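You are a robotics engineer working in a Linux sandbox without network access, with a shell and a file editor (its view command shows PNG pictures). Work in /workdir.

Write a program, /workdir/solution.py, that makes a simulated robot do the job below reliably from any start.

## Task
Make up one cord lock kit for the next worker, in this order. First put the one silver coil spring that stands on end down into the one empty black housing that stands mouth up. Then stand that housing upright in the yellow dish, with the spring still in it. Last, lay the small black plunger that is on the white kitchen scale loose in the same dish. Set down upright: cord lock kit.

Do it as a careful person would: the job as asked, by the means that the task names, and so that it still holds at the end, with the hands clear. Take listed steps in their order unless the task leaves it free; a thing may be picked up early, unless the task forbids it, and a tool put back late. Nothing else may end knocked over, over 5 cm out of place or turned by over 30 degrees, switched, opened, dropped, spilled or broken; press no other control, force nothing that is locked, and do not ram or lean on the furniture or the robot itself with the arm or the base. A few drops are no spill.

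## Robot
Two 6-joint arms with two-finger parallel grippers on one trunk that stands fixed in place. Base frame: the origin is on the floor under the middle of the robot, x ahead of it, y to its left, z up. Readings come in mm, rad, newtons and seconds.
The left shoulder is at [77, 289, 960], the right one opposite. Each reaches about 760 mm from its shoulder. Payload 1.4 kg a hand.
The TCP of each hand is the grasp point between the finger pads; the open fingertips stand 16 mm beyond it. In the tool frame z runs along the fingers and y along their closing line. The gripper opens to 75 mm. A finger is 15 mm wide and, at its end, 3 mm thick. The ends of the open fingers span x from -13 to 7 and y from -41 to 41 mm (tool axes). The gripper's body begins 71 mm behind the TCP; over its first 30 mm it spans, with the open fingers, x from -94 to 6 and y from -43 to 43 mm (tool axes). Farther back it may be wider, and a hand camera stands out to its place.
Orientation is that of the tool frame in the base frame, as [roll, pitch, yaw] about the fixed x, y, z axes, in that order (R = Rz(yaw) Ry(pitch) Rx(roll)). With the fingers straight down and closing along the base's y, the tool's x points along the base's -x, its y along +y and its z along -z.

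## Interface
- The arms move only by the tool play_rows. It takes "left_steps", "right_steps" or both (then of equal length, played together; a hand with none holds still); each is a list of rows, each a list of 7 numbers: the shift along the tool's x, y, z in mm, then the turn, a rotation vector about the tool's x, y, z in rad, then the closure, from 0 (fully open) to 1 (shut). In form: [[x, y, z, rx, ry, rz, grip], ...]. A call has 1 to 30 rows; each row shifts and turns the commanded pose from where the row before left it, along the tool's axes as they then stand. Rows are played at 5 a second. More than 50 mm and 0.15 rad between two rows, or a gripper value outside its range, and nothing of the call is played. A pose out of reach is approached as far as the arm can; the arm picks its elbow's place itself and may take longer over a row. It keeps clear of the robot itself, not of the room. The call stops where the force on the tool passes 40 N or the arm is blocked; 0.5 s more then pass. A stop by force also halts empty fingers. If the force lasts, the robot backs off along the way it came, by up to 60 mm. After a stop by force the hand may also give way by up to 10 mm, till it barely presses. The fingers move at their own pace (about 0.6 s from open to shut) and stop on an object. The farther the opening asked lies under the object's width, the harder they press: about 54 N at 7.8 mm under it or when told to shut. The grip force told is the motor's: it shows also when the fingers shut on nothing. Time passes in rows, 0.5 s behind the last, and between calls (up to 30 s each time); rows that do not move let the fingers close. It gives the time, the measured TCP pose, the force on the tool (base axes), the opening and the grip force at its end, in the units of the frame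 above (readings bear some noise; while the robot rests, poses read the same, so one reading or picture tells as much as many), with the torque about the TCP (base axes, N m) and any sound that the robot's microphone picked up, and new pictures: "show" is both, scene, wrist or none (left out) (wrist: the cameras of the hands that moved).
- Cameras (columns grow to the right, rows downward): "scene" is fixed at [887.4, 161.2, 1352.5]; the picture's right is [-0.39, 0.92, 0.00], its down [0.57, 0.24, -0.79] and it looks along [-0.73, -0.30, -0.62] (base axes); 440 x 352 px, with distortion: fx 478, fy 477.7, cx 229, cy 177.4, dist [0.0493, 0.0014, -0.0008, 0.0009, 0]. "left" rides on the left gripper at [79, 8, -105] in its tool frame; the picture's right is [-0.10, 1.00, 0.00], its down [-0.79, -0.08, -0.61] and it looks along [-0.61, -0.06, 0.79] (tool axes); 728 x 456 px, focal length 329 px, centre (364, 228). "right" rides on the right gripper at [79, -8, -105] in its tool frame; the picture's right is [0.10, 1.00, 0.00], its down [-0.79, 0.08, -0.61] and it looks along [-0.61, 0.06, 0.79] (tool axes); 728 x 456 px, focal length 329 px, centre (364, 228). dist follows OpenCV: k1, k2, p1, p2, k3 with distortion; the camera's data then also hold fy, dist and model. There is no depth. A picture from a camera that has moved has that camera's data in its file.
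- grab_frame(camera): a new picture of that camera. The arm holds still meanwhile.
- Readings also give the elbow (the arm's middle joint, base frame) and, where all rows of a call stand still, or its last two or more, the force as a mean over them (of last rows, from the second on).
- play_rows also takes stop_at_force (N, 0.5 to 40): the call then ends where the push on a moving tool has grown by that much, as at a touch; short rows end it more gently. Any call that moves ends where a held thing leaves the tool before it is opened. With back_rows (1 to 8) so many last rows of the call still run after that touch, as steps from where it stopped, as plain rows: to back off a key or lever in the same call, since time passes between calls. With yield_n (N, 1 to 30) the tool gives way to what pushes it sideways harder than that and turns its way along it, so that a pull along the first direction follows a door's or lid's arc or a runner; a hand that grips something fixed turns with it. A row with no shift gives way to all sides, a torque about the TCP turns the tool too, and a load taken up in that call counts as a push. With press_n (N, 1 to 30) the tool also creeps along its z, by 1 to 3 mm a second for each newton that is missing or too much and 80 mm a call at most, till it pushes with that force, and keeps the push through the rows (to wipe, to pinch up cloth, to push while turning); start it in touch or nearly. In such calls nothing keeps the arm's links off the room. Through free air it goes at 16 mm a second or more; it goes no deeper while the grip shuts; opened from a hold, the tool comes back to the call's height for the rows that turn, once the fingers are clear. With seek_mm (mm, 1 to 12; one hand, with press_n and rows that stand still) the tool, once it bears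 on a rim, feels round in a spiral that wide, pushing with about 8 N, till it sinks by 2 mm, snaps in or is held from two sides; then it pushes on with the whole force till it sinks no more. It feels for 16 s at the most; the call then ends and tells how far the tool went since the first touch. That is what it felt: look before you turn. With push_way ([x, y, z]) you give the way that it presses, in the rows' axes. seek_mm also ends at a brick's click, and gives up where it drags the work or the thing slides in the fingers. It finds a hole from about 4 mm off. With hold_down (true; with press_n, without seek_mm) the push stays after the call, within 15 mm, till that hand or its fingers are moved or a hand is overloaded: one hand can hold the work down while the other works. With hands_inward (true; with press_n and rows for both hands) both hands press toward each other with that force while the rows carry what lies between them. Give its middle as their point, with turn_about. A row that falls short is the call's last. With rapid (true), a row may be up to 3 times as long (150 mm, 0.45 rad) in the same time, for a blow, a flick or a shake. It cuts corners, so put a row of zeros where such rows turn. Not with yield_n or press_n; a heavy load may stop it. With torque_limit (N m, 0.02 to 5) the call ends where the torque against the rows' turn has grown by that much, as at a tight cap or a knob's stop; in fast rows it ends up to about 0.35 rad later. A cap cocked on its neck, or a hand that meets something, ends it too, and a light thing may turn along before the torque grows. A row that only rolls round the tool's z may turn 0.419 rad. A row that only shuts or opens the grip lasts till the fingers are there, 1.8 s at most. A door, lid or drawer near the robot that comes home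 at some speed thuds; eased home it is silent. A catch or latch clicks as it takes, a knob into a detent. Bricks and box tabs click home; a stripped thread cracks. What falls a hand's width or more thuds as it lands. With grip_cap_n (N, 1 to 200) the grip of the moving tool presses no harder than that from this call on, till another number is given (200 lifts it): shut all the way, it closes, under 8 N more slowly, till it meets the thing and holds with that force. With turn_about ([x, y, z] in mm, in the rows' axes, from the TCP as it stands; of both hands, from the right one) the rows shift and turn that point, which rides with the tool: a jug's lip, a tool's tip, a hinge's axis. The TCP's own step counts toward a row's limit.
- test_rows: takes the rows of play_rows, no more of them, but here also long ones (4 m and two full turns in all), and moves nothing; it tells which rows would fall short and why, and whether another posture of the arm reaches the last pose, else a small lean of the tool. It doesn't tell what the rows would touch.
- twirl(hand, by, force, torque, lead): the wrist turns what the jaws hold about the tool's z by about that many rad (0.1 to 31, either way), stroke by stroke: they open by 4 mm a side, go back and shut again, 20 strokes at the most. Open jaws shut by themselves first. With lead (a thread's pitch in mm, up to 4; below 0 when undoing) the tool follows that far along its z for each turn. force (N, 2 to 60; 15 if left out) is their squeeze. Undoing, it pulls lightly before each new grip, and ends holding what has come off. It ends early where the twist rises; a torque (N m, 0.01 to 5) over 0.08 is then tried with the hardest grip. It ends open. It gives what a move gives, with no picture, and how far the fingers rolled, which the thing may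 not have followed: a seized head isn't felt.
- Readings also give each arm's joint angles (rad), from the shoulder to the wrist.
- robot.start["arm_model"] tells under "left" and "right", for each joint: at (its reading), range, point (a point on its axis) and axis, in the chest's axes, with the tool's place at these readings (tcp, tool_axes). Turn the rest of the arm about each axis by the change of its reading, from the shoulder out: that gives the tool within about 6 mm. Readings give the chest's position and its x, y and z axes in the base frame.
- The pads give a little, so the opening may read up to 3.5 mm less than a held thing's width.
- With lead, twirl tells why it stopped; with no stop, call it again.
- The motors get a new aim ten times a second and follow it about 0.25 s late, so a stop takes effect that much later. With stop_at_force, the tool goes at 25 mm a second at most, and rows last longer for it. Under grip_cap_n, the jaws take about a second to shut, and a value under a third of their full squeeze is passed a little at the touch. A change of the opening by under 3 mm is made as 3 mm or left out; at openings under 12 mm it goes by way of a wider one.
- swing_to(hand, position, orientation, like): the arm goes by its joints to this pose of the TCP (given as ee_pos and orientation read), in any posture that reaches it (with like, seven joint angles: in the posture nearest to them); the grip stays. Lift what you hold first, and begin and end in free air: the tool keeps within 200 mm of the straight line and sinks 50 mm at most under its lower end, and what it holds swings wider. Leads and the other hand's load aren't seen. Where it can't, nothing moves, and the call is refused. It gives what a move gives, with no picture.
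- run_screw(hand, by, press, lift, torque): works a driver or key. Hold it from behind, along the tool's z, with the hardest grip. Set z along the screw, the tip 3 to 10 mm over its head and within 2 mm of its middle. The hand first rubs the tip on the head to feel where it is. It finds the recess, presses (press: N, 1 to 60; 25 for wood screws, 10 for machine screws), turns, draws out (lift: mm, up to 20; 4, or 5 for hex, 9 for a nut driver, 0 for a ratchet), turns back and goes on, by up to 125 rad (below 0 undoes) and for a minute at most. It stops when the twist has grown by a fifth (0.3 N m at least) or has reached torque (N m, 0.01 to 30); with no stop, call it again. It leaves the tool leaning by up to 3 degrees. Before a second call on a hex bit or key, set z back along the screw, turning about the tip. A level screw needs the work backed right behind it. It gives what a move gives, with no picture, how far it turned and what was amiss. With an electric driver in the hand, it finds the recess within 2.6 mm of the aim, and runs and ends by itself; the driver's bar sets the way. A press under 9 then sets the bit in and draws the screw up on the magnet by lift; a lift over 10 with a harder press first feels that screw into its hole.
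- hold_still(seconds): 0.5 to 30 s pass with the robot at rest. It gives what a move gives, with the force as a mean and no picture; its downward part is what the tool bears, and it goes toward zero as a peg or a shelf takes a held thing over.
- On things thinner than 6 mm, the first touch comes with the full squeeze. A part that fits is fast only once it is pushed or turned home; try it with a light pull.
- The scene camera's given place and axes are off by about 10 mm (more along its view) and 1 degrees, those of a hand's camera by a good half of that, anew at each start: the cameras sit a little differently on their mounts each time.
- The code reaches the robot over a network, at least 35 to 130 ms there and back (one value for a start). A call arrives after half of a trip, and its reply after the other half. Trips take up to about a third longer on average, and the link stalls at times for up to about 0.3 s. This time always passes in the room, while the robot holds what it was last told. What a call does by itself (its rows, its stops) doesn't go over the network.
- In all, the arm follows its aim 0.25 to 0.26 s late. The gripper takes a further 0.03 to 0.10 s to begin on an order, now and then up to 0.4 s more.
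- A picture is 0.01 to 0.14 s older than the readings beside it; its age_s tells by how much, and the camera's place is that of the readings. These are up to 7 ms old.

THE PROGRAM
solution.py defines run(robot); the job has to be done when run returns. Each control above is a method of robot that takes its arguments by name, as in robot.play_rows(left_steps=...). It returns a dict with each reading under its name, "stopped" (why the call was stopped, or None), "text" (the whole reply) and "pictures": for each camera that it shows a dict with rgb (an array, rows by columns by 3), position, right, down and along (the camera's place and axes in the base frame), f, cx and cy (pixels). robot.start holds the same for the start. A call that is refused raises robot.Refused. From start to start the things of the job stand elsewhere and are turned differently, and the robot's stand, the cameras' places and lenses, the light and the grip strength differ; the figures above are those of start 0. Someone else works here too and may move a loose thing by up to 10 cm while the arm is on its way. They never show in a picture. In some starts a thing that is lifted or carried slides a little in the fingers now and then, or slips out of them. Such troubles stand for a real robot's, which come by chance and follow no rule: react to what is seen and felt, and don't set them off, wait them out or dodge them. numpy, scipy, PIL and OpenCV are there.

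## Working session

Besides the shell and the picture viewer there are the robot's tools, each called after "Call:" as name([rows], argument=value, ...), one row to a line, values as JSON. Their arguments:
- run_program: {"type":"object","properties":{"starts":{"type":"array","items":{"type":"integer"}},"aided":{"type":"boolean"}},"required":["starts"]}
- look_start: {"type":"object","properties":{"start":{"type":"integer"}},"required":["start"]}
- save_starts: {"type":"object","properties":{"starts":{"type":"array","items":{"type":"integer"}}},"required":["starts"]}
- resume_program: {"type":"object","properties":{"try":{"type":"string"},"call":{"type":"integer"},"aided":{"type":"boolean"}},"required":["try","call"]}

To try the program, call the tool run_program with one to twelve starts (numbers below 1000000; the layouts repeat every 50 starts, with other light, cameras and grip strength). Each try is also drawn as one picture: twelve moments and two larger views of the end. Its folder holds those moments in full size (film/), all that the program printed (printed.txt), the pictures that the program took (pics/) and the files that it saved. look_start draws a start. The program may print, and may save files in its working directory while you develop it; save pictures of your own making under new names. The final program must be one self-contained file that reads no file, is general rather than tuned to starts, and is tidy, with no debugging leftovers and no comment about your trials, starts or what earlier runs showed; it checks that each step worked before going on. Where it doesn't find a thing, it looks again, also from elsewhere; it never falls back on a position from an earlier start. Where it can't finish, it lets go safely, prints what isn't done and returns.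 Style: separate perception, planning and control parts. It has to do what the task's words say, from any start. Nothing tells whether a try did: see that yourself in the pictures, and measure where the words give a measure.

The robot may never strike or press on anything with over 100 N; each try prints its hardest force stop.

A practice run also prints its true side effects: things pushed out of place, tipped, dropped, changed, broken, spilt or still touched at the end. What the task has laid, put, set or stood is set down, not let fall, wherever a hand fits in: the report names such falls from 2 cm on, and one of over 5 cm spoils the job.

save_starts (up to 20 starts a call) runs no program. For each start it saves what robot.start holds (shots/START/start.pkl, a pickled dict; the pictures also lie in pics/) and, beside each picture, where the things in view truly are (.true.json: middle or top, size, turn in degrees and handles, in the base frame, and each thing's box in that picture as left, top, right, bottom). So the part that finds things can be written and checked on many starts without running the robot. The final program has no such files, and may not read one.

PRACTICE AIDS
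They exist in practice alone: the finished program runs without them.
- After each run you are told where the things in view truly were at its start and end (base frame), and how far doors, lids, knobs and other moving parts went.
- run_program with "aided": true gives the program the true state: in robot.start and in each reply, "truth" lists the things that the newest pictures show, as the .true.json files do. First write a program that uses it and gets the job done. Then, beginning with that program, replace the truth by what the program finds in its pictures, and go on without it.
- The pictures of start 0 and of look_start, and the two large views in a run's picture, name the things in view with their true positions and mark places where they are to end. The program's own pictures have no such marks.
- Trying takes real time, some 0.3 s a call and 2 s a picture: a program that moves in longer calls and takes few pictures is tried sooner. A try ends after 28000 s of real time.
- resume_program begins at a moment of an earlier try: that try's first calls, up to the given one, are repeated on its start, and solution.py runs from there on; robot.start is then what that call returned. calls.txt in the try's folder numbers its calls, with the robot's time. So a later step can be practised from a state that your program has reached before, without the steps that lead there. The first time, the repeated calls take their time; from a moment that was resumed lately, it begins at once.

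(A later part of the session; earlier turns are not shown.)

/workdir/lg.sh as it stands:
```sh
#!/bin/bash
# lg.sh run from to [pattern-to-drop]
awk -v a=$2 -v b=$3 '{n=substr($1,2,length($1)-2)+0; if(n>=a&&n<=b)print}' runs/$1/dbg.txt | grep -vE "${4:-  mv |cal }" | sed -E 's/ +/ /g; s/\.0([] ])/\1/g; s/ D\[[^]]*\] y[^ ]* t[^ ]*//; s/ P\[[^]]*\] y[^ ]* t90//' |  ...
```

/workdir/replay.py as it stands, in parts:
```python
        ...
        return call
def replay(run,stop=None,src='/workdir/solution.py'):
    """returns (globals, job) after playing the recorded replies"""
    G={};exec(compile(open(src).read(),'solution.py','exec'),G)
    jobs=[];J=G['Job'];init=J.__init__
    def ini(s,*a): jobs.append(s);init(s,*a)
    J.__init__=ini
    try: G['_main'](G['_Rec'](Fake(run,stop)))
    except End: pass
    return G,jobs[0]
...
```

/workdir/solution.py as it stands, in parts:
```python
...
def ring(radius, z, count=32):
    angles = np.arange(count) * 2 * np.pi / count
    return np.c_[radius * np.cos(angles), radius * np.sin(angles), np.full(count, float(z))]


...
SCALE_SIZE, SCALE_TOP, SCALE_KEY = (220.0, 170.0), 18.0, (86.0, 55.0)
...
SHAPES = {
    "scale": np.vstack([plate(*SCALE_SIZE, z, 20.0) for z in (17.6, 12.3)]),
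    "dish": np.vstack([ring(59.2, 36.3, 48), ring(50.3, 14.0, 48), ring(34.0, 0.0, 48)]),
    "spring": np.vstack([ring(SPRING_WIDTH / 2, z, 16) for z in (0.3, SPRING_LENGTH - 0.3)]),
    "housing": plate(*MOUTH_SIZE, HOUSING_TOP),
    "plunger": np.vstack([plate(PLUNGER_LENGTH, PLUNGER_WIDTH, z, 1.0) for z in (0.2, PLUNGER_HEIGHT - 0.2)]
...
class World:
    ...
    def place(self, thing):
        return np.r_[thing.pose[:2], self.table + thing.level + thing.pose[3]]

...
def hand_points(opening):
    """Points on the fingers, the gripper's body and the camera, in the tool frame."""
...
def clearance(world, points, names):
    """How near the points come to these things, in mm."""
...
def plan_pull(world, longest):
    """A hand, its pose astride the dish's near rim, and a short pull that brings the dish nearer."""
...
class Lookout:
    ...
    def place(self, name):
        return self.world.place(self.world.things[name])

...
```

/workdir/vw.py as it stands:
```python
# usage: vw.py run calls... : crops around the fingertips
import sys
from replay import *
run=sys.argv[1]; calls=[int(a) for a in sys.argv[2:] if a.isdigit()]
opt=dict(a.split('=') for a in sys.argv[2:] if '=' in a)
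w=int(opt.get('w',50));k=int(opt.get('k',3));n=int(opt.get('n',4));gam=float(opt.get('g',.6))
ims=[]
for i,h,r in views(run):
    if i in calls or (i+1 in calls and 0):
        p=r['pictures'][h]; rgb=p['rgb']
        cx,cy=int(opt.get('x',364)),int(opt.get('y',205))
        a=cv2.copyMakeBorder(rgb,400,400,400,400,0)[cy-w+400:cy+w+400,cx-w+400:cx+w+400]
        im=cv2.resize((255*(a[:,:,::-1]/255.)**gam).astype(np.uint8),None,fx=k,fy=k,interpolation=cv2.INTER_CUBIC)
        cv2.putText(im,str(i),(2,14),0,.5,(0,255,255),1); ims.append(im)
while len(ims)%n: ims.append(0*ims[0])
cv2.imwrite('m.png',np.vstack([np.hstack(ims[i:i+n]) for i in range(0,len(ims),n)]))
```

Call:
run_program(starts=[2,3,5,10,12,13,19,20], aided=true)

```text
start 2: the program ran to its end; ended at 564 s after 274 calls; force stops 0; side effects: none; picture: runs/043_start2/film.png
truly, at the start (base frame, mm): coil spring middle [371.0, -29.0, 758.0], turned 141.0 degrees; housing pocket top [456.0, 94.0, 752.0], turned -141.0 degrees; cord lock housing with spring middle [456.0, 94.0, 762.0], turned -141.0 degrees; yellow dish top [660.0, 175.0, 757.0], turned 138.0 degrees; cord lock plunger middle [416.0, 237.0, 771.0], turned 90.0 degrees; kitchen scale middle [450.0, 267.0, 759.0], turned 90.0 degrees; kitchen scale tare button middle [536.0, 322.0, 769.0], slid to -0.0 (shut 0.0, open 2.0); bottle cap middle [650.0, 417.0, 940.0], turned 90.0 degrees; yellow parts dish middle [660.0, 175.0, 769.0], turned 138.0 degrees; green drinking bottle middle [650.0, 417.0, 849.0], turned 90.0 degrees
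truly, at the end (base frame, mm): housing pocket top [606.0, 165.0, 759.0], turned 167.0 degrees; cord lock housing with spring middle [606.0, 165.0, 769.0], turned 167.0 degrees; yellow dish top [620.0, 177.0, 757.0], turned 142.0 degrees; cord lock plunger middle [610.0, 193.0, 760.0], turned 57.0 degrees; kitchen scale middle [450.0, 267.0, 759.0], turned 90.0 degrees; kitchen scale tare button middle [536.0, 322.0, 769.0], slid to -0.0 (shut 0.0, open 2.0); bottle cap middle [650.0, 417.0, 940.0], turned 90.0 degrees; green drinking bottle middle [650.0, 417.0, 849.0], turned 90.0 degrees
truly, parts that move: kitchen scale tare button slides from 0 (shut) to 2 (open) mm: -0 at the start, -0 to -0 on the way, -0 at the end
kind 0
161 MOVED dish [-40.6   1.1   0.0]
230 MOVED plunger [64.4 -1.1 -1.7]
233 the plunger is no longer where it was

start 3: the program ran to its end; ended at 613 s after 311 calls; force stops 0; side effects: cord lock plunger was let fall 2 cm into its place; picture: runs/043_start3/film.png
truly, at the start (base frame, mm): coil spring middle [475.0, -201.0, 758.0], turned 179.0 degrees; housing pocket top [447.0, -139.0, 752.0], turned -134.0 degrees; cord lock housing with spring middle [447.0, -139.0, 762.0], turned -134.0 degrees; yellow dish top [672.0, -126.0, 757.0], turned 67.0 degrees; cord lock plunger middle [416.0, -1.0, 771.0], turned 90.0 degrees; kitchen scale middle [450.0, 29.0, 759.0], turned 90.0 degrees; kitchen scale tare button middle [536.0, 84.0, 769.0], slid to -0.0 (shut 0.0, open 2.0); bottle cap middle [650.0, 179.0, 940.0], turned 90.0 degrees; green drinking bottle middle [650.0, 179.0, 849.0], turned 90.0 degrees
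truly, at the end (base frame, mm): coil spring middle [666.0, -146.0, 768.0], turned -144.0 degrees; housing pocket top [665.0, -146.0, 759.0], turned -164.0 degrees; cord lock housing with spring middle [665.0, -146.0, 769.0], turned -164.0 degrees; yellow dish top [672.0, -126.0, 757.0], turned 67.0 degrees; cord lock plunger middle [414.0, -1.0, 771.0], turned 87.0 degrees
truly, parts that move: kitchen scale tare button slides from 0 (shut) to 2 (open) mm: -0 at the start, -0 to -0 on the way, -0 at the end
kind 1
63 the housing is no longer where it was
209 MOVED housing [ 48.2 -13.6  -0.2]
213 the housing is no longer where it was
285 DROP
287 the plunger is not in the hand
309 the plunger was not found
Not done: the plunger was not found

start 5: the program ran to its end; ended at 915 s after 438 calls; force stops 0; side effects: none; picture: runs/043_start5/film.png
truly, at the start (base frame, mm): coil spring middle [411.0, -25.0, 758.0], turned 45.0 degrees; housing pocket top [368.0, 61.0, 752.0], turned 133.0 degrees; cord lock housing with spring middle [368.0, 61.0, 762.0], turned 133.0 degrees; yellow dish top [610.0, 123.0, 757.0], turned -60.0 degrees; cord lock plunger middle [366.0, 240.0, 771.0], turned 90.0 degrees; kitchen scale middle [400.0, 270.0, 759.0], turned 90.0 degrees; kitchen scale tare button middle [486.0, 325.0, 769.0], slid to -0.0 (shut 0.0, open 2.0); bottle cap middle [600.0, 420.0, 940.0], turned 90.0 degrees; green drinking bottle middle [600.0, 420.0, 849.0], turned 90.0 degrees; yellow parts dish middle [610.0, 123.0, 769.0], turned -60.0 degrees; hand brush middle [700.0, -20.0, 789.0], turned 180.0 degrees
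truly, at the end (base frame, mm): housing pocket top [594.0, 115.0, 759.0], turned 162.0 degrees; cord lock housing with spring middle [594.0, 115.0, 769.0], turned 162.0 degrees; yellow dish top [610.0, 123.0, 757.0], turned -60.0 degrees; cord lock plunger middle [606.0, 144.0, 760.0], turned 52.0 degrees; kitchen scale middle [400.0, 270.0, 759.0], turned 90.0 degrees; kitchen scale tare button middle [486.0, 325.0, 769.0], slid to -0.0 (shut 0.0, open 2.0); bottle cap middle [600.0, 420.0, 940.0], turned 90.0 degrees; green drinking bottle middle [600.0, 420.0, 849.0], turned 90.0 degrees
truly, parts that move: kitchen scale tare button slides from 0 (shut) to 2 (open) mm: -0 at the start, -0 to -0 on the way, -0 at the end
kind 0
128 MOVED housing [ 33.1 -54.6  -0.2]
153 the housing has been turned
287 the left hand can't reach [556.0 146.0 836.0]
369 MOVED plunger [ 63.6 -17.7  -1.6]
375 the plunger is no longer in view
394 the plunger is no longer where it was

start 10: the program ran to its end; ended at 734 s after 367 calls; force stops 0; side effects: none; picture: runs/043_start10/film.png
truly, at the start (base frame, mm): coil spring middle [309.0, -165.0, 758.0], turned -37.0 degrees; housing pocket top [360.0, 88.0, 752.0], turned 114.0 degrees; cord lock housing with spring middle [360.0, 88.0, 762.0], turned 114.0 degrees; yellow dish top [501.0, -73.0, 757.0], turned -99.0 degrees; cord lock plunger middle [396.0, 170.0, 771.0], turned 90.0 degrees; kitchen scale middle [430.0, 200.0, 759.0], turned 90.0 degrees; kitchen scale tare button middle [516.0, 255.0, 769.0], slid to -0.0 (shut 0.0, open 2.0); yellow parts dish middle [501.0, -73.0, 769.0], turned -99.0 degrees; bottle cap middle [630.0, 350.0, 940.0], turned 90.0 degrees; green drinking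 bottle middle [630.0, 350.0, 849.0], turned 90.0 degrees; hand brush middle [730.0, -90.0, 789.0], turned 180.0 degrees
truly, at the end (base frame, mm): housing pocket top [500.0, -91.0, 759.0], turned 27.0 degrees; cord lock housing with spring middle [500.0, -91.0, 769.0], turned 27.0 degrees; yellow dish top [501.0, -73.0, 757.0], turned -99.0 degrees; cord lock plunger middle [398.0, 170.0, 771.0], turned 89.0 degrees; kitchen scale middle [430.0, 200.0, 759.0], turned 90.0 degrees; kitchen scale tare button middle [516.0, 255.0, 769.0], slid to -0.0 (shut 0.0, open 2.0); yellow parts dish middle [501.0, -73.0, 769.0], turned -99.0 degrees
truly, parts that move: kitchen scale tare button slides from 0 (shut) to 2 (open) mm: -0 at the start, -0 to -0 on the way, -0 at the end
kind 1
141 MOVED spring [44.2 24.6 -0.1]
148 the spring is no longer in view
253 MOVED housing [ 83.9 -19.8  -2.1]
257 the housing is no longer where it was
338 DROP
340 the plunger is not in the hand
365 the plunger was not found
Not done: the plunger was not found

start 12: the program ran to its end; ended at 636 s after 329 calls; force stops 0; side effects: none; picture: runs/043_start12/film.png
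truly, at the start (base frame, mm): coil spring middle [417.0, -170.0, 758.0], turned 151.0 degrees; housing pocket top [412.0, -116.0, 752.0], turned -42.0 degrees; cord lock housing with spring middle [412.0, -116.0, 762.0], turned -42.0 degrees; yellow dish top [549.0, -117.0, 757.0], turned -77.0 degrees; cord lock plunger middle [366.0, 30.0, 771.0], turned 90.0 degrees; kitchen scale middle [400.0, 60.0, 759.0], turned 90.0 degrees; kitchen scale tare button middle [486.0, 115.0, 769.0], slid to -0.0 (shut 0.0, open 2.0); bottle cap middle [600.0, 210.0, 940.0], turned 90.0 degrees; green drinking bottle middle [600.0, 210.0, 849.0], turned 90.0 degrees; yellow parts dish middle [549.0, -117.0, 769.0], turned -77.0 degrees; hand brush middle [700.0, -230.0, 789.0], turned 180.0 degrees
truly, at the end (base frame, mm): coil spring middle [440.0, -125.0, 758.0], turned 114.0 degrees; housing pocket top [449.0, -120.0, 760.0], turned -158.0 degrees; cord lock housing with spring middle [441.0, -124.0, 760.0], turned -158.0 degrees; yellow dish top [514.0, -137.0, 757.0], turned -67.0 degrees; cord lock plunger middle [366.0, 30.0, 771.0], turned 90.0 degrees; bottle cap middle [600.0, 210.0, 940.0], turned 90.0 degrees; green drinking bottle middle [600.0, 210.0, 849.0], turned 90.0 degrees; yellow parts dish middle [514.0, -137.0, 769.0], turned -67.0 degrees; kitchen scale tare button middle [486.0, 115.0, 769.0], slid to -0.0 (shut 0.0, open 2.0); kitchen scale middle [400.0, 60.0, 759.0], turned 90.0 degrees; cord lock housing middle [615.0, 527.0, 756.0], turned 79.0 degrees; cord lock plunger middle [630.0, 509.0, 753.0], turned 169.0 degrees; cord lock housing middle [640.0, 490.0, 756.0], turned 119.0 degrees; hand brush middle [700.0, -230.0, 789.0], turned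 180.0 degrees
truly, parts that move: kitchen scale tare button slides from 0 (shut) to 2 (open) mm: -0 at the start, -0 to -0 on the way, -0 at the end
kind 0
105 MOVED housing [52.6  0.9  1.7]
193 MOVED dish [-42.6 -17.5   0.0]
199 the housing is no longer in view
213 the housing is out of reach
267 the housing is no longer in view
281 the housing is out of reach
292 the housing is out of reach
303 the housing is out of reach
316 the housing is out of reach
327 the housing is out of reach
Not done: the housing is out of reach

start 13: the program ran to its end; ended at 563 s after 290 calls; force stops 0; side effects: none; picture: runs/043_start13/film.png
truly, at the start (base frame, mm): coil spring middle [339.0, -188.0, 758.0], turned -153.0 degrees; housing pocket top [292.0, -156.0, 752.0], turned -152.0 degrees; cord lock housing with spring middle [292.0, -156.0, 762.0], turned -152.0 degrees; yellow dish top [437.0, -185.0, 757.0], turned 13.0 degrees; cord lock plunger middle [357.0, 70.0, 771.0], turned 90.0 degrees; kitchen scale middle [391.0, 100.0, 759.0], turned 90.0 degrees; yellow parts dish middle [437.0, -185.0, 769.0], turned 13.0 degrees; kitchen scale tare button middle [477.0, 155.0, 769.0], slid to -0.0 (shut 0.0, open 2.0); bottle cap middle [591.0, 250.0, 940.0], turned 90.0 degrees; green drinking bottle middle [591.0, 250.0, 849.0], turned 90.0 degrees; hand brush middle [691.0, -190.0, 789.0], turned 180.0 degrees
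truly, at the end (base frame, mm): coil spring middle [437.0, -200.0, 768.0], turned -162.0 degrees; housing pocket top [439.0, -200.0, 759.0], turned -162.0 degrees; cord lock housing with spring middle [439.0, -200.0, 769.0], turned -162.0 degrees; yellow dish top [439.0, -185.0, 757.0], turned 13.0 degrees; cord lock plunger middle [350.0, 69.0, 771.0], turned 90.0 degrees; yellow parts dish middle [439.0, -185.0, 769.0], turned 13.0 degrees; bottle cap middle [591.0, 250.0, 940.0], turned 90.0 degrees; green drinking bottle middle [591.0, 250.0, 849.0], turned 90.0 degrees; kitchen scale tare button middle [477.0, 155.0, 769.0], slid to -0.0 (shut 0.0, open 2.0); kitchen scale middle [391.0, 100.0, 759.0], turned 90.0 degrees; cord lock plunger middle [580.0, 459.0, 753.0], turned 169.0 degrees; cord lock housing middle [590.0, 440.0, 756.0], turned 119.0 degrees; cord lock plunger middle [593.0, 471.0, 753.0], turned 29.0 degrees; cord lock housing middle [615.0, 430.0, 756.0], turned 46.0 degrees; cord lock housing middle [611.0, 459.0, 756.0], turned -17.0 degrees; cord lock housing middle [638.0, 414.0, 756.0], turned -10.0 degrees
truly, parts that move: kitchen scale tare button slides from 0 (shut) to 2 (open) mm: -0 at the start, -0 to -0 on the way, -0 at the end
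kind 1
78 MOVED spring [ 0.7 85.0 -0.2]
82 the spring is no longer where it was
176 MOVED housing [59.4 59.8 -1.3]
183 the housing is no longer in view
259 DROP
261 the plunger is not in the hand
288 the plunger was not found
Not done: the plunger was not found

start 19: the program ran to its end; ended at 790 s after 371 calls; force stops 0; side effects: none; picture: runs/043_start19/film.png
truly, at the start (base frame, mm): coil spring middle [402.0, -263.0, 758.0], turned 117.0 degrees; housing pocket top [429.0, -17.0, 752.0], turned 169.0 degrees; cord lock housing with spring middle [429.0, -17.0, 762.0], turned 169.0 degrees; yellow dish top [652.0, -78.0, 757.0], turned -152.0 degrees; cord lock plunger middle [490.0, 70.0, 771.0], turned 90.0 degrees; kitchen scale middle [524.0, 100.0, 759.0], turned 90.0 degrees; kitchen scale tare button middle [610.0, 155.0, 769.0], slid to -0.0 (shut 0.0, open 2.0); yellow parts dish middle [652.0, -78.0, 769.0], turned -152.0 degrees; bottle cap middle [724.0, 250.0, 940.0], turned 90.0 degrees
truly, at the end (base frame, mm): housing pocket top [612.0, -105.0, 759.0], turned -159.0 degrees; cord lock housing with spring middle [612.0, -105.0, 769.0], turned -159.0 degrees; yellow dish top [616.0, -89.0, 757.0], turned -148.0 degrees; cord lock plunger middle [603.0, -77.0, 760.0], turned 92.0 degrees
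truly, parts that move: kitchen scale tare button slides from 0 (shut) to 2 (open) mm: -0 at the start, -0 to -0 on the way, -0 at the end
kind 0
103 MOVED housing [ 26.4 -42.1  -1.1]
122 the housing has been turned
268 MOVED dish [-36.8 -11.8   0.0]

start 20: the program ran to its end; ended at 687 s after 344 calls; force stops 0; side effects: none; picture: runs/043_start20/film.png
truly, at the start (base frame, mm): coil spring middle [365.0, -75.0, 758.0], turned -72.0 degrees; housing pocket top [328.0, -21.0, 752.0], turned -9.0 degrees; cord lock housing with spring middle [328.0, -21.0, 762.0], turned -9.0 degrees; yellow dish top [594.0, -24.0, 757.0], turned 171.0 degrees; cord lock plunger middle [419.0, 120.0, 771.0], turned 90.0 degrees; kitchen scale middle [453.0, 150.0, 759.0], turned 90.0 degrees; kitchen scale tare button middle [539.0, 205.0, 769.0], slid to -0.0 (shut 0.0, open 2.0); bottle cap middle [653.0, 300.0, 940.0], turned 90.0 degrees; green drinking bottle middle [653.0, 300.0, 849.0], turned 90.0 degrees; yellow parts dish middle [594.0, -24.0, 769.0], turned 171.0 degrees
truly, at the end (base frame, mm): housing pocket top [595.0, -42.0, 759.0], turned 27.0 degrees; cord lock housing with spring middle [595.0, -42.0, 769.0], turned 27.0 degrees; yellow dish top [594.0, -24.0, 757.0], turned 171.0 degrees; cord lock plunger middle [419.0, 120.0, 771.0], turned 90.0 degrees; kitchen scale middle [453.0, 150.0, 759.0], turned 90.0 degrees; bottle cap middle [653.0, 300.0, 940.0], turned 90.0 degrees; kitchen scale tare button middle [539.0, 205.0, 769.0], slid to -0.0 (shut 0.0, open 2.0); green drinking bottle middle [653.0, 300.0, 849.0], turned 90.0 degrees; cord lock housing middle [615.0, 527.0, 756.0], turned 79.0 degrees; cord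 lock plunger middle [630.0, 509.0, 753.0], turned 169.0 degrees; cord lock housing middle [640.0, 490.0, 756.0], turned 119.0 degrees; cord lock plunger middle [624.0, 551.0, 759.0], turned -11.0 degrees; cord lock plunger middle [639.0, 539.0, 759.0], turned -151.0 degrees; cord lock plunger middle [643.0, 521.0, 753.0], turned 29.0 degrees
truly, parts that move: kitchen scale tare button slides from 0 (shut) to 2 (open) mm: -0 at the start, -0 to -0 on the way, -0 at the end
kind 1
118 MOVED spring [  0.2 -83.5   1.3]
122 the spring is no longer where it was
224 MOVED housing [ 43.3 -73.7   0.0]
231 the housing is no longer where it was
299 the plunger is no longer where it was
342 the plunger was not found
Not done: the plunger was not found
```

```bash
cd /workdir; ./lg.sh 043_start20 275 345; echo; ./lg.sh 043_start3 45 70; echo; ./lg.sh 043_start5 270 300 cal
```

```text
[275] see housing [-1.6 3.6 0] 24 0.74 glint 1.93
[277] see plunger [-32.8 -27.5 -0] 179 0.44
[279] see plunger [ 0.9 -0.8 -0] 180 0.44
[281] see plunger [-0.2 1.1 0] 178 0.52
[281] PLUNGER right 27.00 23.00
[283] see plunger [ 2.2 0.2 -0] 180 0.29
[286] see plunger [ 2.6 -1.1 -0] 179 0.32
[288] see plunger [-0.4 0.2 -0] 180 0.34
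[290] feel plunger 0.28 [-4.4 -6.5 3]
[291] see plunger [-4.1 0.9 -0] 172 0.48
[291] felt 0.27 749.28 [ 0.6 0.3 -0]
[293] see plunger [-0.7 -0 -0] 177 0.45
[293] take plunger miss [-1.6 -1.5 -4.2]
[295] see plunger [-1 0.2 -0] 177 0.51
[295] take plunger miss [-0.1 -0.9 -1.9]
[297] see plunger [ 0 -0.3 -0] 177 0.55
[297] take plunger miss [0.7 0.5 1.2]
[299] see plunger [110.4 7.4 -0] -84 0.39
[299] TROUBLE the plunger is no longer where it was
[300] truth S[595 -43 768] y-71 t0 H[595 -42 769] y27 t0
[303] see housing [-0.8 0.3 0] 27 0.78 glint 1.15
[305] see housing [ 1.2 -1.6 0] 26 0.77 glint 1.37
[329] see plunger NOT FOUND 1.07
[331] see plunger NOT FOUND 0.87
[342] TROUBLE the plunger was not found
[343] truth H[595 -42 769] y27 t0

[56] see spring [-19.7 -9.6 -0] 0 0.64
[58] see spring [0.8 3.1 0] 0 0.47
[60] see spring [-1.5 -3.5 0] 0 0.34
[60] TURN housing right 0.00 None
[63] see housing [-27.5 15.5 0] 47 0.79 glint 0.53
[63] TROUBLE the housing is no longer where it was
[64] truth S[ 475 -201 758] y179 t0 H[ 447 -139 762] y-134 t0
[67] see housing [-0.2 0.5 0] 48 0.79 glint 0.55
[69] see housing [0.9 1.1 0] 47 0.73 glint 0.59

[270] mv r 15 False lag [ -2 -5.7 -23.6 6.5 -5.6 7.5] miss [-1.7 0 0.8]
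[271] see housing [-0.9 0.1 0] 44 0.73 glint 1.26
[272] mv r 7 False lag [ 3.7 -8 -10.8 3.5 -1.3 -4.9] miss [-0.8 1.2 -0.8]
[273] see housing [-0.5 0.8 0] 42 0.57 glint 2.59
[274] mv r 7 False lag [ -2.5 13.9 -13.9 7.9 0 3.5] miss [ 1 -0 1.1]
[275] see housing [ 1.2 -1.1 0] 44 0.75 glint 1.68
[276] mv r 1 False lag [ -1.6 -14.9 -10.4 0.3 4 4.5] miss [-0.5 -0 0.2]
[277] mv r 12 False lag [ -7 4 -17.2 17.2 -2.4 -9.3] miss [ 2.5 0.2 -2.1]
[278] mv l 12 False lag [ 2.9 17.2 -18.2 11.3 2.5 -6.6] miss [-0.5 0.3 -0.3]
[279] see dish [-21.7 18.5 -2.9] 0 0
[280] mv l 4 False lag [ 6.5 -16.9 26.4 -10.6 12.6 10] miss [2.3 0.7 6.3]
[281] see dish [ 0.1 -0.4 0.5] 0 0
[281] HOUSING left [ 27 -88.5]
[282] mv l 9 False lag [ 2.3 26.9 -37.7 19.3 -7.6 -6] miss [-3.3 0.1 -0.7]
[283] see housing [-0.9 1.1 0] 40 0.77 glint 3.77
[284] mv l 7 False lag [ -3.5 -15.9 6.9 -4.7 -5.9 7.4] miss [-0.5 -0 -1.7]
[285] see housing [1.4 0.5 0] 42 0.74 glint 3.00
[286] mv l 13 False lag [ 3.3 -8.9 -5 4.5 -0.6 -5.4] miss [-0.9 -0.8 -1.7]
[287] see housing [-1.3 -1.2 0] 44 0.70 glint 3.58
[287] PULL left [-39.2 12.2 0]
[287] TROUBLE the left hand can't reach [556 146 836]
[288] truth S[346 -24 761] y43 t0 H[346 -23 762] y42 t0
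[289] mv l 7 False lag [ -2.5 -19.7 0.6 -3.8 4.7 9.3] miss [-0.9 0.3 -1.2]
[290] see housing [0.9 1.4 0] 42 0.76 glint 4.09
[291] mv l 7 False lag [ -2.4 -13.1 2.4 -1.4 0.9 7.3] miss [-0.7 1 -1.7]
[292] see housing [ 0.3 -0.7 0] 44 0.69 glint 3.03
[293] mv l 8 False lag [-4.2 1.4 9.3 -2.4 -9.5 -6] miss [ 1.1 0.1 -0.8]
[294] see dish [-0.2 2.1 0] 0 0
[295] mv l 4 False lag [ 4.6 25.6 -26.8 14.2 7.5 8.1] miss [-0.9 0.5 1.6]
[296] see dish [-1.2 -2.2 0.4] 0 0
[296] HOUSING left [ 27 -89.6]
[297] mv l 9 False lag [ 0.1 10.6 -7.4 2 -3.7 -4.3] miss [-1 -1.5 -0.5]
[298] see housing [-1.2 -0.6 0] 44 0.75 glint 3.96
[299] mv l 7 False lag [ -2.1 -12.8 5 -1.3 -0.8 5.6] miss [ 0.2 -0.2 -0.8]
[300] see housing [2 0.4 0] 42 0.74 glint 3.49
```

```bash
cd /workdir; awk '{n=substr($1,2,length($1)-2)+0; if(n>=170&&n<=215)print}' runs/043_start12/dbg.txt | grep -v cal | sed -E 's/ +/ /g' | cut -c1-220
```

```text
[170] mv r 3 False lag [ -4.3 -25.1 25.4 -17.7 -3.1 -5.0] miss [ 1.1 -0.5 0.3]
[171] see dish [-6.8 -1.3 -2.3] 0 0
[172] mv r 2 False lag [ -4.0 14.8 -14.2 9.4 -2.8 -8.5] miss [0.4 1.7 1.2]
[173] see dish [ 0.6 0.3 -2.1] 0 0
[173] HOUSING right [15.0 -0.2]
[174] mv r 3 False lag [ 5.4 -11.1 -3.0 -2.7 3.7 8.0] miss [-1.0 -0.7 -0.3]
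[175] see housing [0.4 0.4 0.0] 26 0.76 glint 1.93
[176] mv r 7 False lag [ 2.6 -12.6 4.3 -0.6 0.6 -5.2] miss [1.3 0.1 0.6]
[177] see housing [-0.6 0.4 0.0] 24 0.65 glint 2.13
[177] PULL right [-33.3 -23.9 0.0]
[178] mv r 8 False lag [ -9.3 -12.5 -3.8 4.7 -4.6 -10.0] miss [-0.1 3.4 -1.3]
[179] see dish [-1.4 -0.6 -1.8] 0 0
[180] mv r 2 True lag [ -4.5 3.8 -15.2 7.0 -0.8 -4.0] miss [-1.6 2.5 -0.4]
[181] see dish [-0.2 0.9 -1.0] 0 0
[182] mv r 4 True lag [ -4.2 6.7 -23.3 9.9 -0.5 -1.9] miss [-2.7 1.7 -0.9]
[183] truth D[ 557.0 -118.0 757.0] y-74.0 tNone S[ 462.0 -114.0 761.0] y161.0 t0 H[ 463.0 -113.0 762.0] y26.0 t0 P[630.0 509.0 753.0] y169.0 t90
[185] truth D[ 550.0 -120.0 757.0] y-73.0 tNone S[ 462.0 -114.0 761.0] y161.0 t0 H[ 463.0 -113.0 762.0] y26.0 t0 P[630.0 509.0 753.0] y169.0 t90
[185] 8.40
[186] mv r 9 False lag [ -5.8 -4.1 -12.1 6.2 -1.8 -11.0] miss [-0.8 0.6 0.7]
[187] truth D[ 514.0 -137.0 757.0] y-68.0 tNone S[ 440.0 -125.0 758.0] y114.0 t88 H[ 441.0 -124.0 760.0] y-158.0 t92 P[630.0 509.0 753.0] y169.0 t90
[189] mv r 4 False lag [ -3.2 -5.5 -24.7 13.3 -1.4 -5.9] miss [-1.0 -0.5 0.3]
[190] mv r 15 False lag [ -9.8 18.5 -22.1 10.2 2.2 -0.5] miss [-0.6 2.6 1.2]
[191] see dish [-8.8 4.7 -2.1] 0 0
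[192] mv r 4 False lag [ 0.9 15.0 -7.2 5.9 -10.7 -8.3] miss [ 0.7 -0.2 -0.2]
[193] see dish [-1.1 3.3 -1.7] 0 0
[193] truth D[ 514.0 -137.0 757.0] y-67.0 tNone S[ 440.0 -125.0 758.0] y114.0 t88 H[ 441.0 -124.0 760.0] y-158.0 t92 P[608.0 576.0 755.0] y146.0 t90
[193] left -4.97
[193] MOVED dish [-42.6 -17.5 0.0]
[194] mv r 4 False lag [ -1.4 -17.4 13.6 -12.5 4.1 1.6] miss [1.8 1.6 1.2]
[195] mv r 1 False lag [-5.1 16.0 7.4 -1.8 2.8 2.8] miss [3.7 0.5 3.8]
[196] see housing NOT FOUND 0.22
[198] mv r 6 True lag [-2.4 -1.1 -5.0 3.1 -3.5 -2.7] miss [1.1 0.3 0.2]
[199] see housing NOT FOUND 0.22
[199] TROUBLE the housing is no longer in view
[200] truth D[ 514.0 -137.0 757.0] y-67.0 tNone S[ 440.0 -125.0 758.0] y114.0 t88 H[ 441.0 -124.0 760.0] y-158.0 t92 P[630.0 509.0 753.0] y169.0 t90
[201] mv r 2 False lag [ -0.6 -11.3 -8.5 3.4 -2.1 -0.7] miss [ 1.1 -0.4 1.8]
[202] mv r 3 False lag [-4.7 11.3 -7.2 1.4 1.3 -3.1] miss [0.3 0.2 1.6]
[203] see housing [-25.1 -14.7 0.0] 112 0.43 glint 1.89
[204] mv r 7 False lag [ 3.6 -15.4 7.4 -5.7 0.7 -4.5] miss [ 1.2 -0.6 0.5]
[205] see housing NOT FOUND 0.19
[206] mv r 13 False lag [ -7.7 -15.4 -0.7 1.9 -4.3 4.5] miss [ 0.5 1.2 -1.5]
[207] see housing NOT FOUND 0.41
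[208] mv r 7 False lag [ 3.4 11.3 -11.2 3.2 -0.9 -8.0] miss [-0.2 -0.3 0.7]
[209] see housing [-1.3 0.5 0.0] 116 0.45 glint 2.82
[210] mv r 4 False lag [-2.2 8.8 -6.0 4.7 -2.0 -3.9] miss [ 0.7 -1.4 0.6]
[211] see dish [-42.1 -19.1 -1.4] 0 0
[212] mv r 4 False lag [ 4.1 5.2 9.2 -7.4 -6.3 -4.4] miss [ 0.5 -1.7 -0.6]
[213] see dish [-0.9 3.4 -1.5] 0 0
[213] TROUBLE the housing is out of reach
[214] truth D[ 514.0 -137.0 757.0] y-67.0 tNone S[ 440.0 -125.0 758.0] y114.0 t88 H[ 441.0 -124.0 760.0] y-158.0 t92 P[608.0 576.0 755.0] y146.0 t90
[215] mv r 3 False lag [ 2.5 -15.9 -1.2 1.3 3.5 6.2] miss [ 0.3 -0.4 -1.7]
```

```bash
cd /workdir; cat > t87.py <<'E'
from replay import *
rn='runs/043_start12'
G,job=replay(rn,177,rn+'/solution.py')
globals().update({k:v for k,v in G.items() if not k.startswith('__') and k!='run'})
w=job.world
for n,t in w.things.items(): print(n,w.place(t),t.pose)
hand,p,R,pull=plan_pull(w,41.)
dish=w.place(w.things['dish'])
print(p,pull)
for k in (0,.5,1): print(clearance(w,dish+np.vstack([SHAPES["dish"], ring(54.0, SCALE_TOP)])+k*pull,['housing']),clearance(w,p+k*pull+hand_points(30)@R.T,['housing']))
E
python t87.py; ./lg.sh 043_start3 0 60 "  mv"; python vw.py runs/043_start20 297 299 329 331 w=700
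```

```text
kind 0
105 MOVED housing [52.6  0.9  1.7]
scale [389.6  66.0 751.2] [389.6  66.0   0.0   0.0]
housing [ 451.7 -108.3  751.2] [ 451.7 -108.3    0.4    0.0]
dish [ 547.3 -116.1  751.2] [ 547.3 -116.1    0.0   -0.0]
[ 493.1 -136.5  794.2] [-33.3 -23.9   0.0]
28.630330700902064 25.006390339241733
16.572007039227785 27.637404973761225
6.312677466143258 32.42016459364087
[3] cal left 0 1 [1, 1] [469.9 29.6 0 0] 751.13
[5] cal left 1 2 [2, 2] [471.4 22.6 -0 0] 751.57
[8] cal left 2 3 [3, 3] [471.7 20.9 -0 0] 750.20
[12] cal left 3 4 [3, 4] [471.8 20.3 -0 0] 750.37
[15] cal left 4 5 [4, 5] [471.8 20.3 -0 0] 750.16
[18] cal left 5 6 [5, 6] [471.3 20.4 -0 0] 749.09
[22] cal left 6 7 [6, 7] [470.3 20.4 -0 0] 748.18
[24] see housing NOT FOUND 0.21
[26] see housing NOT FOUND 0.21
[28] see housing [ 7.6 -10.3 -0] 43 0.46 glint 0.58
[30] see housing [ 8.2 -7.1 0] 46 0.80 glint 0.54
[32] see housing [3.2 0.4 0] 45 0.79 glint 0.67
[35] cal right 0 1 [0, 1] [434.4 40.2 0.1 -0] 747.44
[37] cal right 1 2 [1, 2] [437.4 38.7 0 -0] 747.42
[40] cal right 2 3 [2, 3] [437.3 38.9 0 0] 748.22
[44] cal right 3 4 [3, 4] [436.3 35.6 0 0] 748.26
[47] cal right 4 5 [4, 5] [436.6 36.1 0 0] 748.27
[50] cal right 5 6 [5, 6] [436.8 36 0 0] 748.13
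[54] cal right 6 7 [6, 7] [436.8 36.2 0 0] 748.83
[56] see spring [-19.7 -9.6 -0] 0 0.64
[58] see spring [0.8 3.1 0] 0 0.47
[60] see spring [-1.5 -3.5 0] 0 0.34
[60] TURN housing right 0.00 None
```

View /workdir/m.png

```text
read_image /workdir/m.png failed: ret.returncode=1, ret.stderr=b'convert: the picture is 16800x285 pixels; each side may be at most 4096\n'
```

```bash
cd /workdir; cat vw.py; python vw.py runs/043_start20 297 299 329 331 n=2
```

```text
# usage: vw.py run calls... : crops around the fingertips
import sys
from replay import *
run=sys.argv[1]; calls=[int(a) for a in sys.argv[2:] if a.isdigit()]
opt=dict(a.split('=') for a in sys.argv[2:] if '=' in a)
w=int(opt.get('w',50));k=int(opt.get('k',3));n=int(opt.get('n',4));gam=float(opt.get('g',.6))
ims=[]
for i,h,r in views(run):
    if i in calls or (i+1 in calls and 0):
        p=r['pictures'][h]; rgb=p['rgb']
        cx,cy=int(opt.get('x',364)),int(opt.get('y',205))
        a=cv2.copyMakeBorder(rgb,400,400,400,400,0)[cy-w+400:cy+w+400,cx-w+400:cx+w+400]
        im=cv2.resize((255*(a[:,:,::-1]/255.)**gam).astype(np.uint8),None,fx=k,fy=k,interpolation=cv2.INTER_CUBIC)
        cv2.putText(im,str(i),(2,14),0,.5,(0,255,255),1); ims.append(im)
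while len(ims)%n: ims.append(0*ims[0])
cv2.imwrite('m.png',np.vstack([np.hstack(ims[i:i+n]) for i in range(0,len(ims),n)]))
```

View /workdir/m.png

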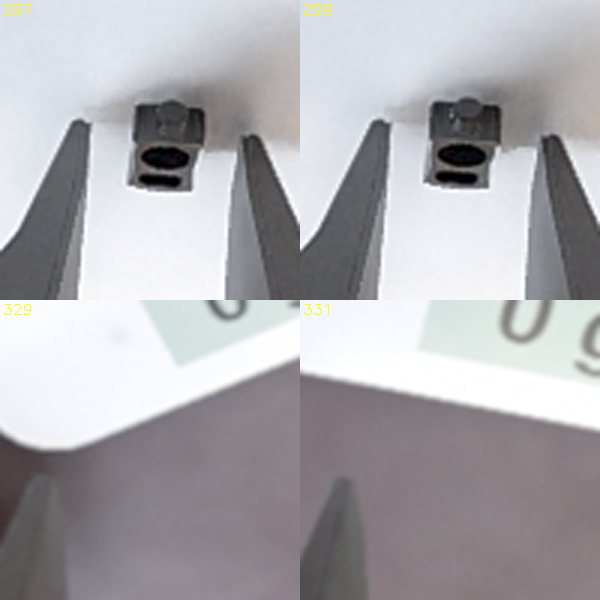

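```bash
cd /workdir; python vw.py runs/043_start20 299 329 n=2 w=300 k=1 y=200; cp m.png m1.png; python vw.py runs/043_start20 297 299 329 331 n=2
```

```text
(no output)
```

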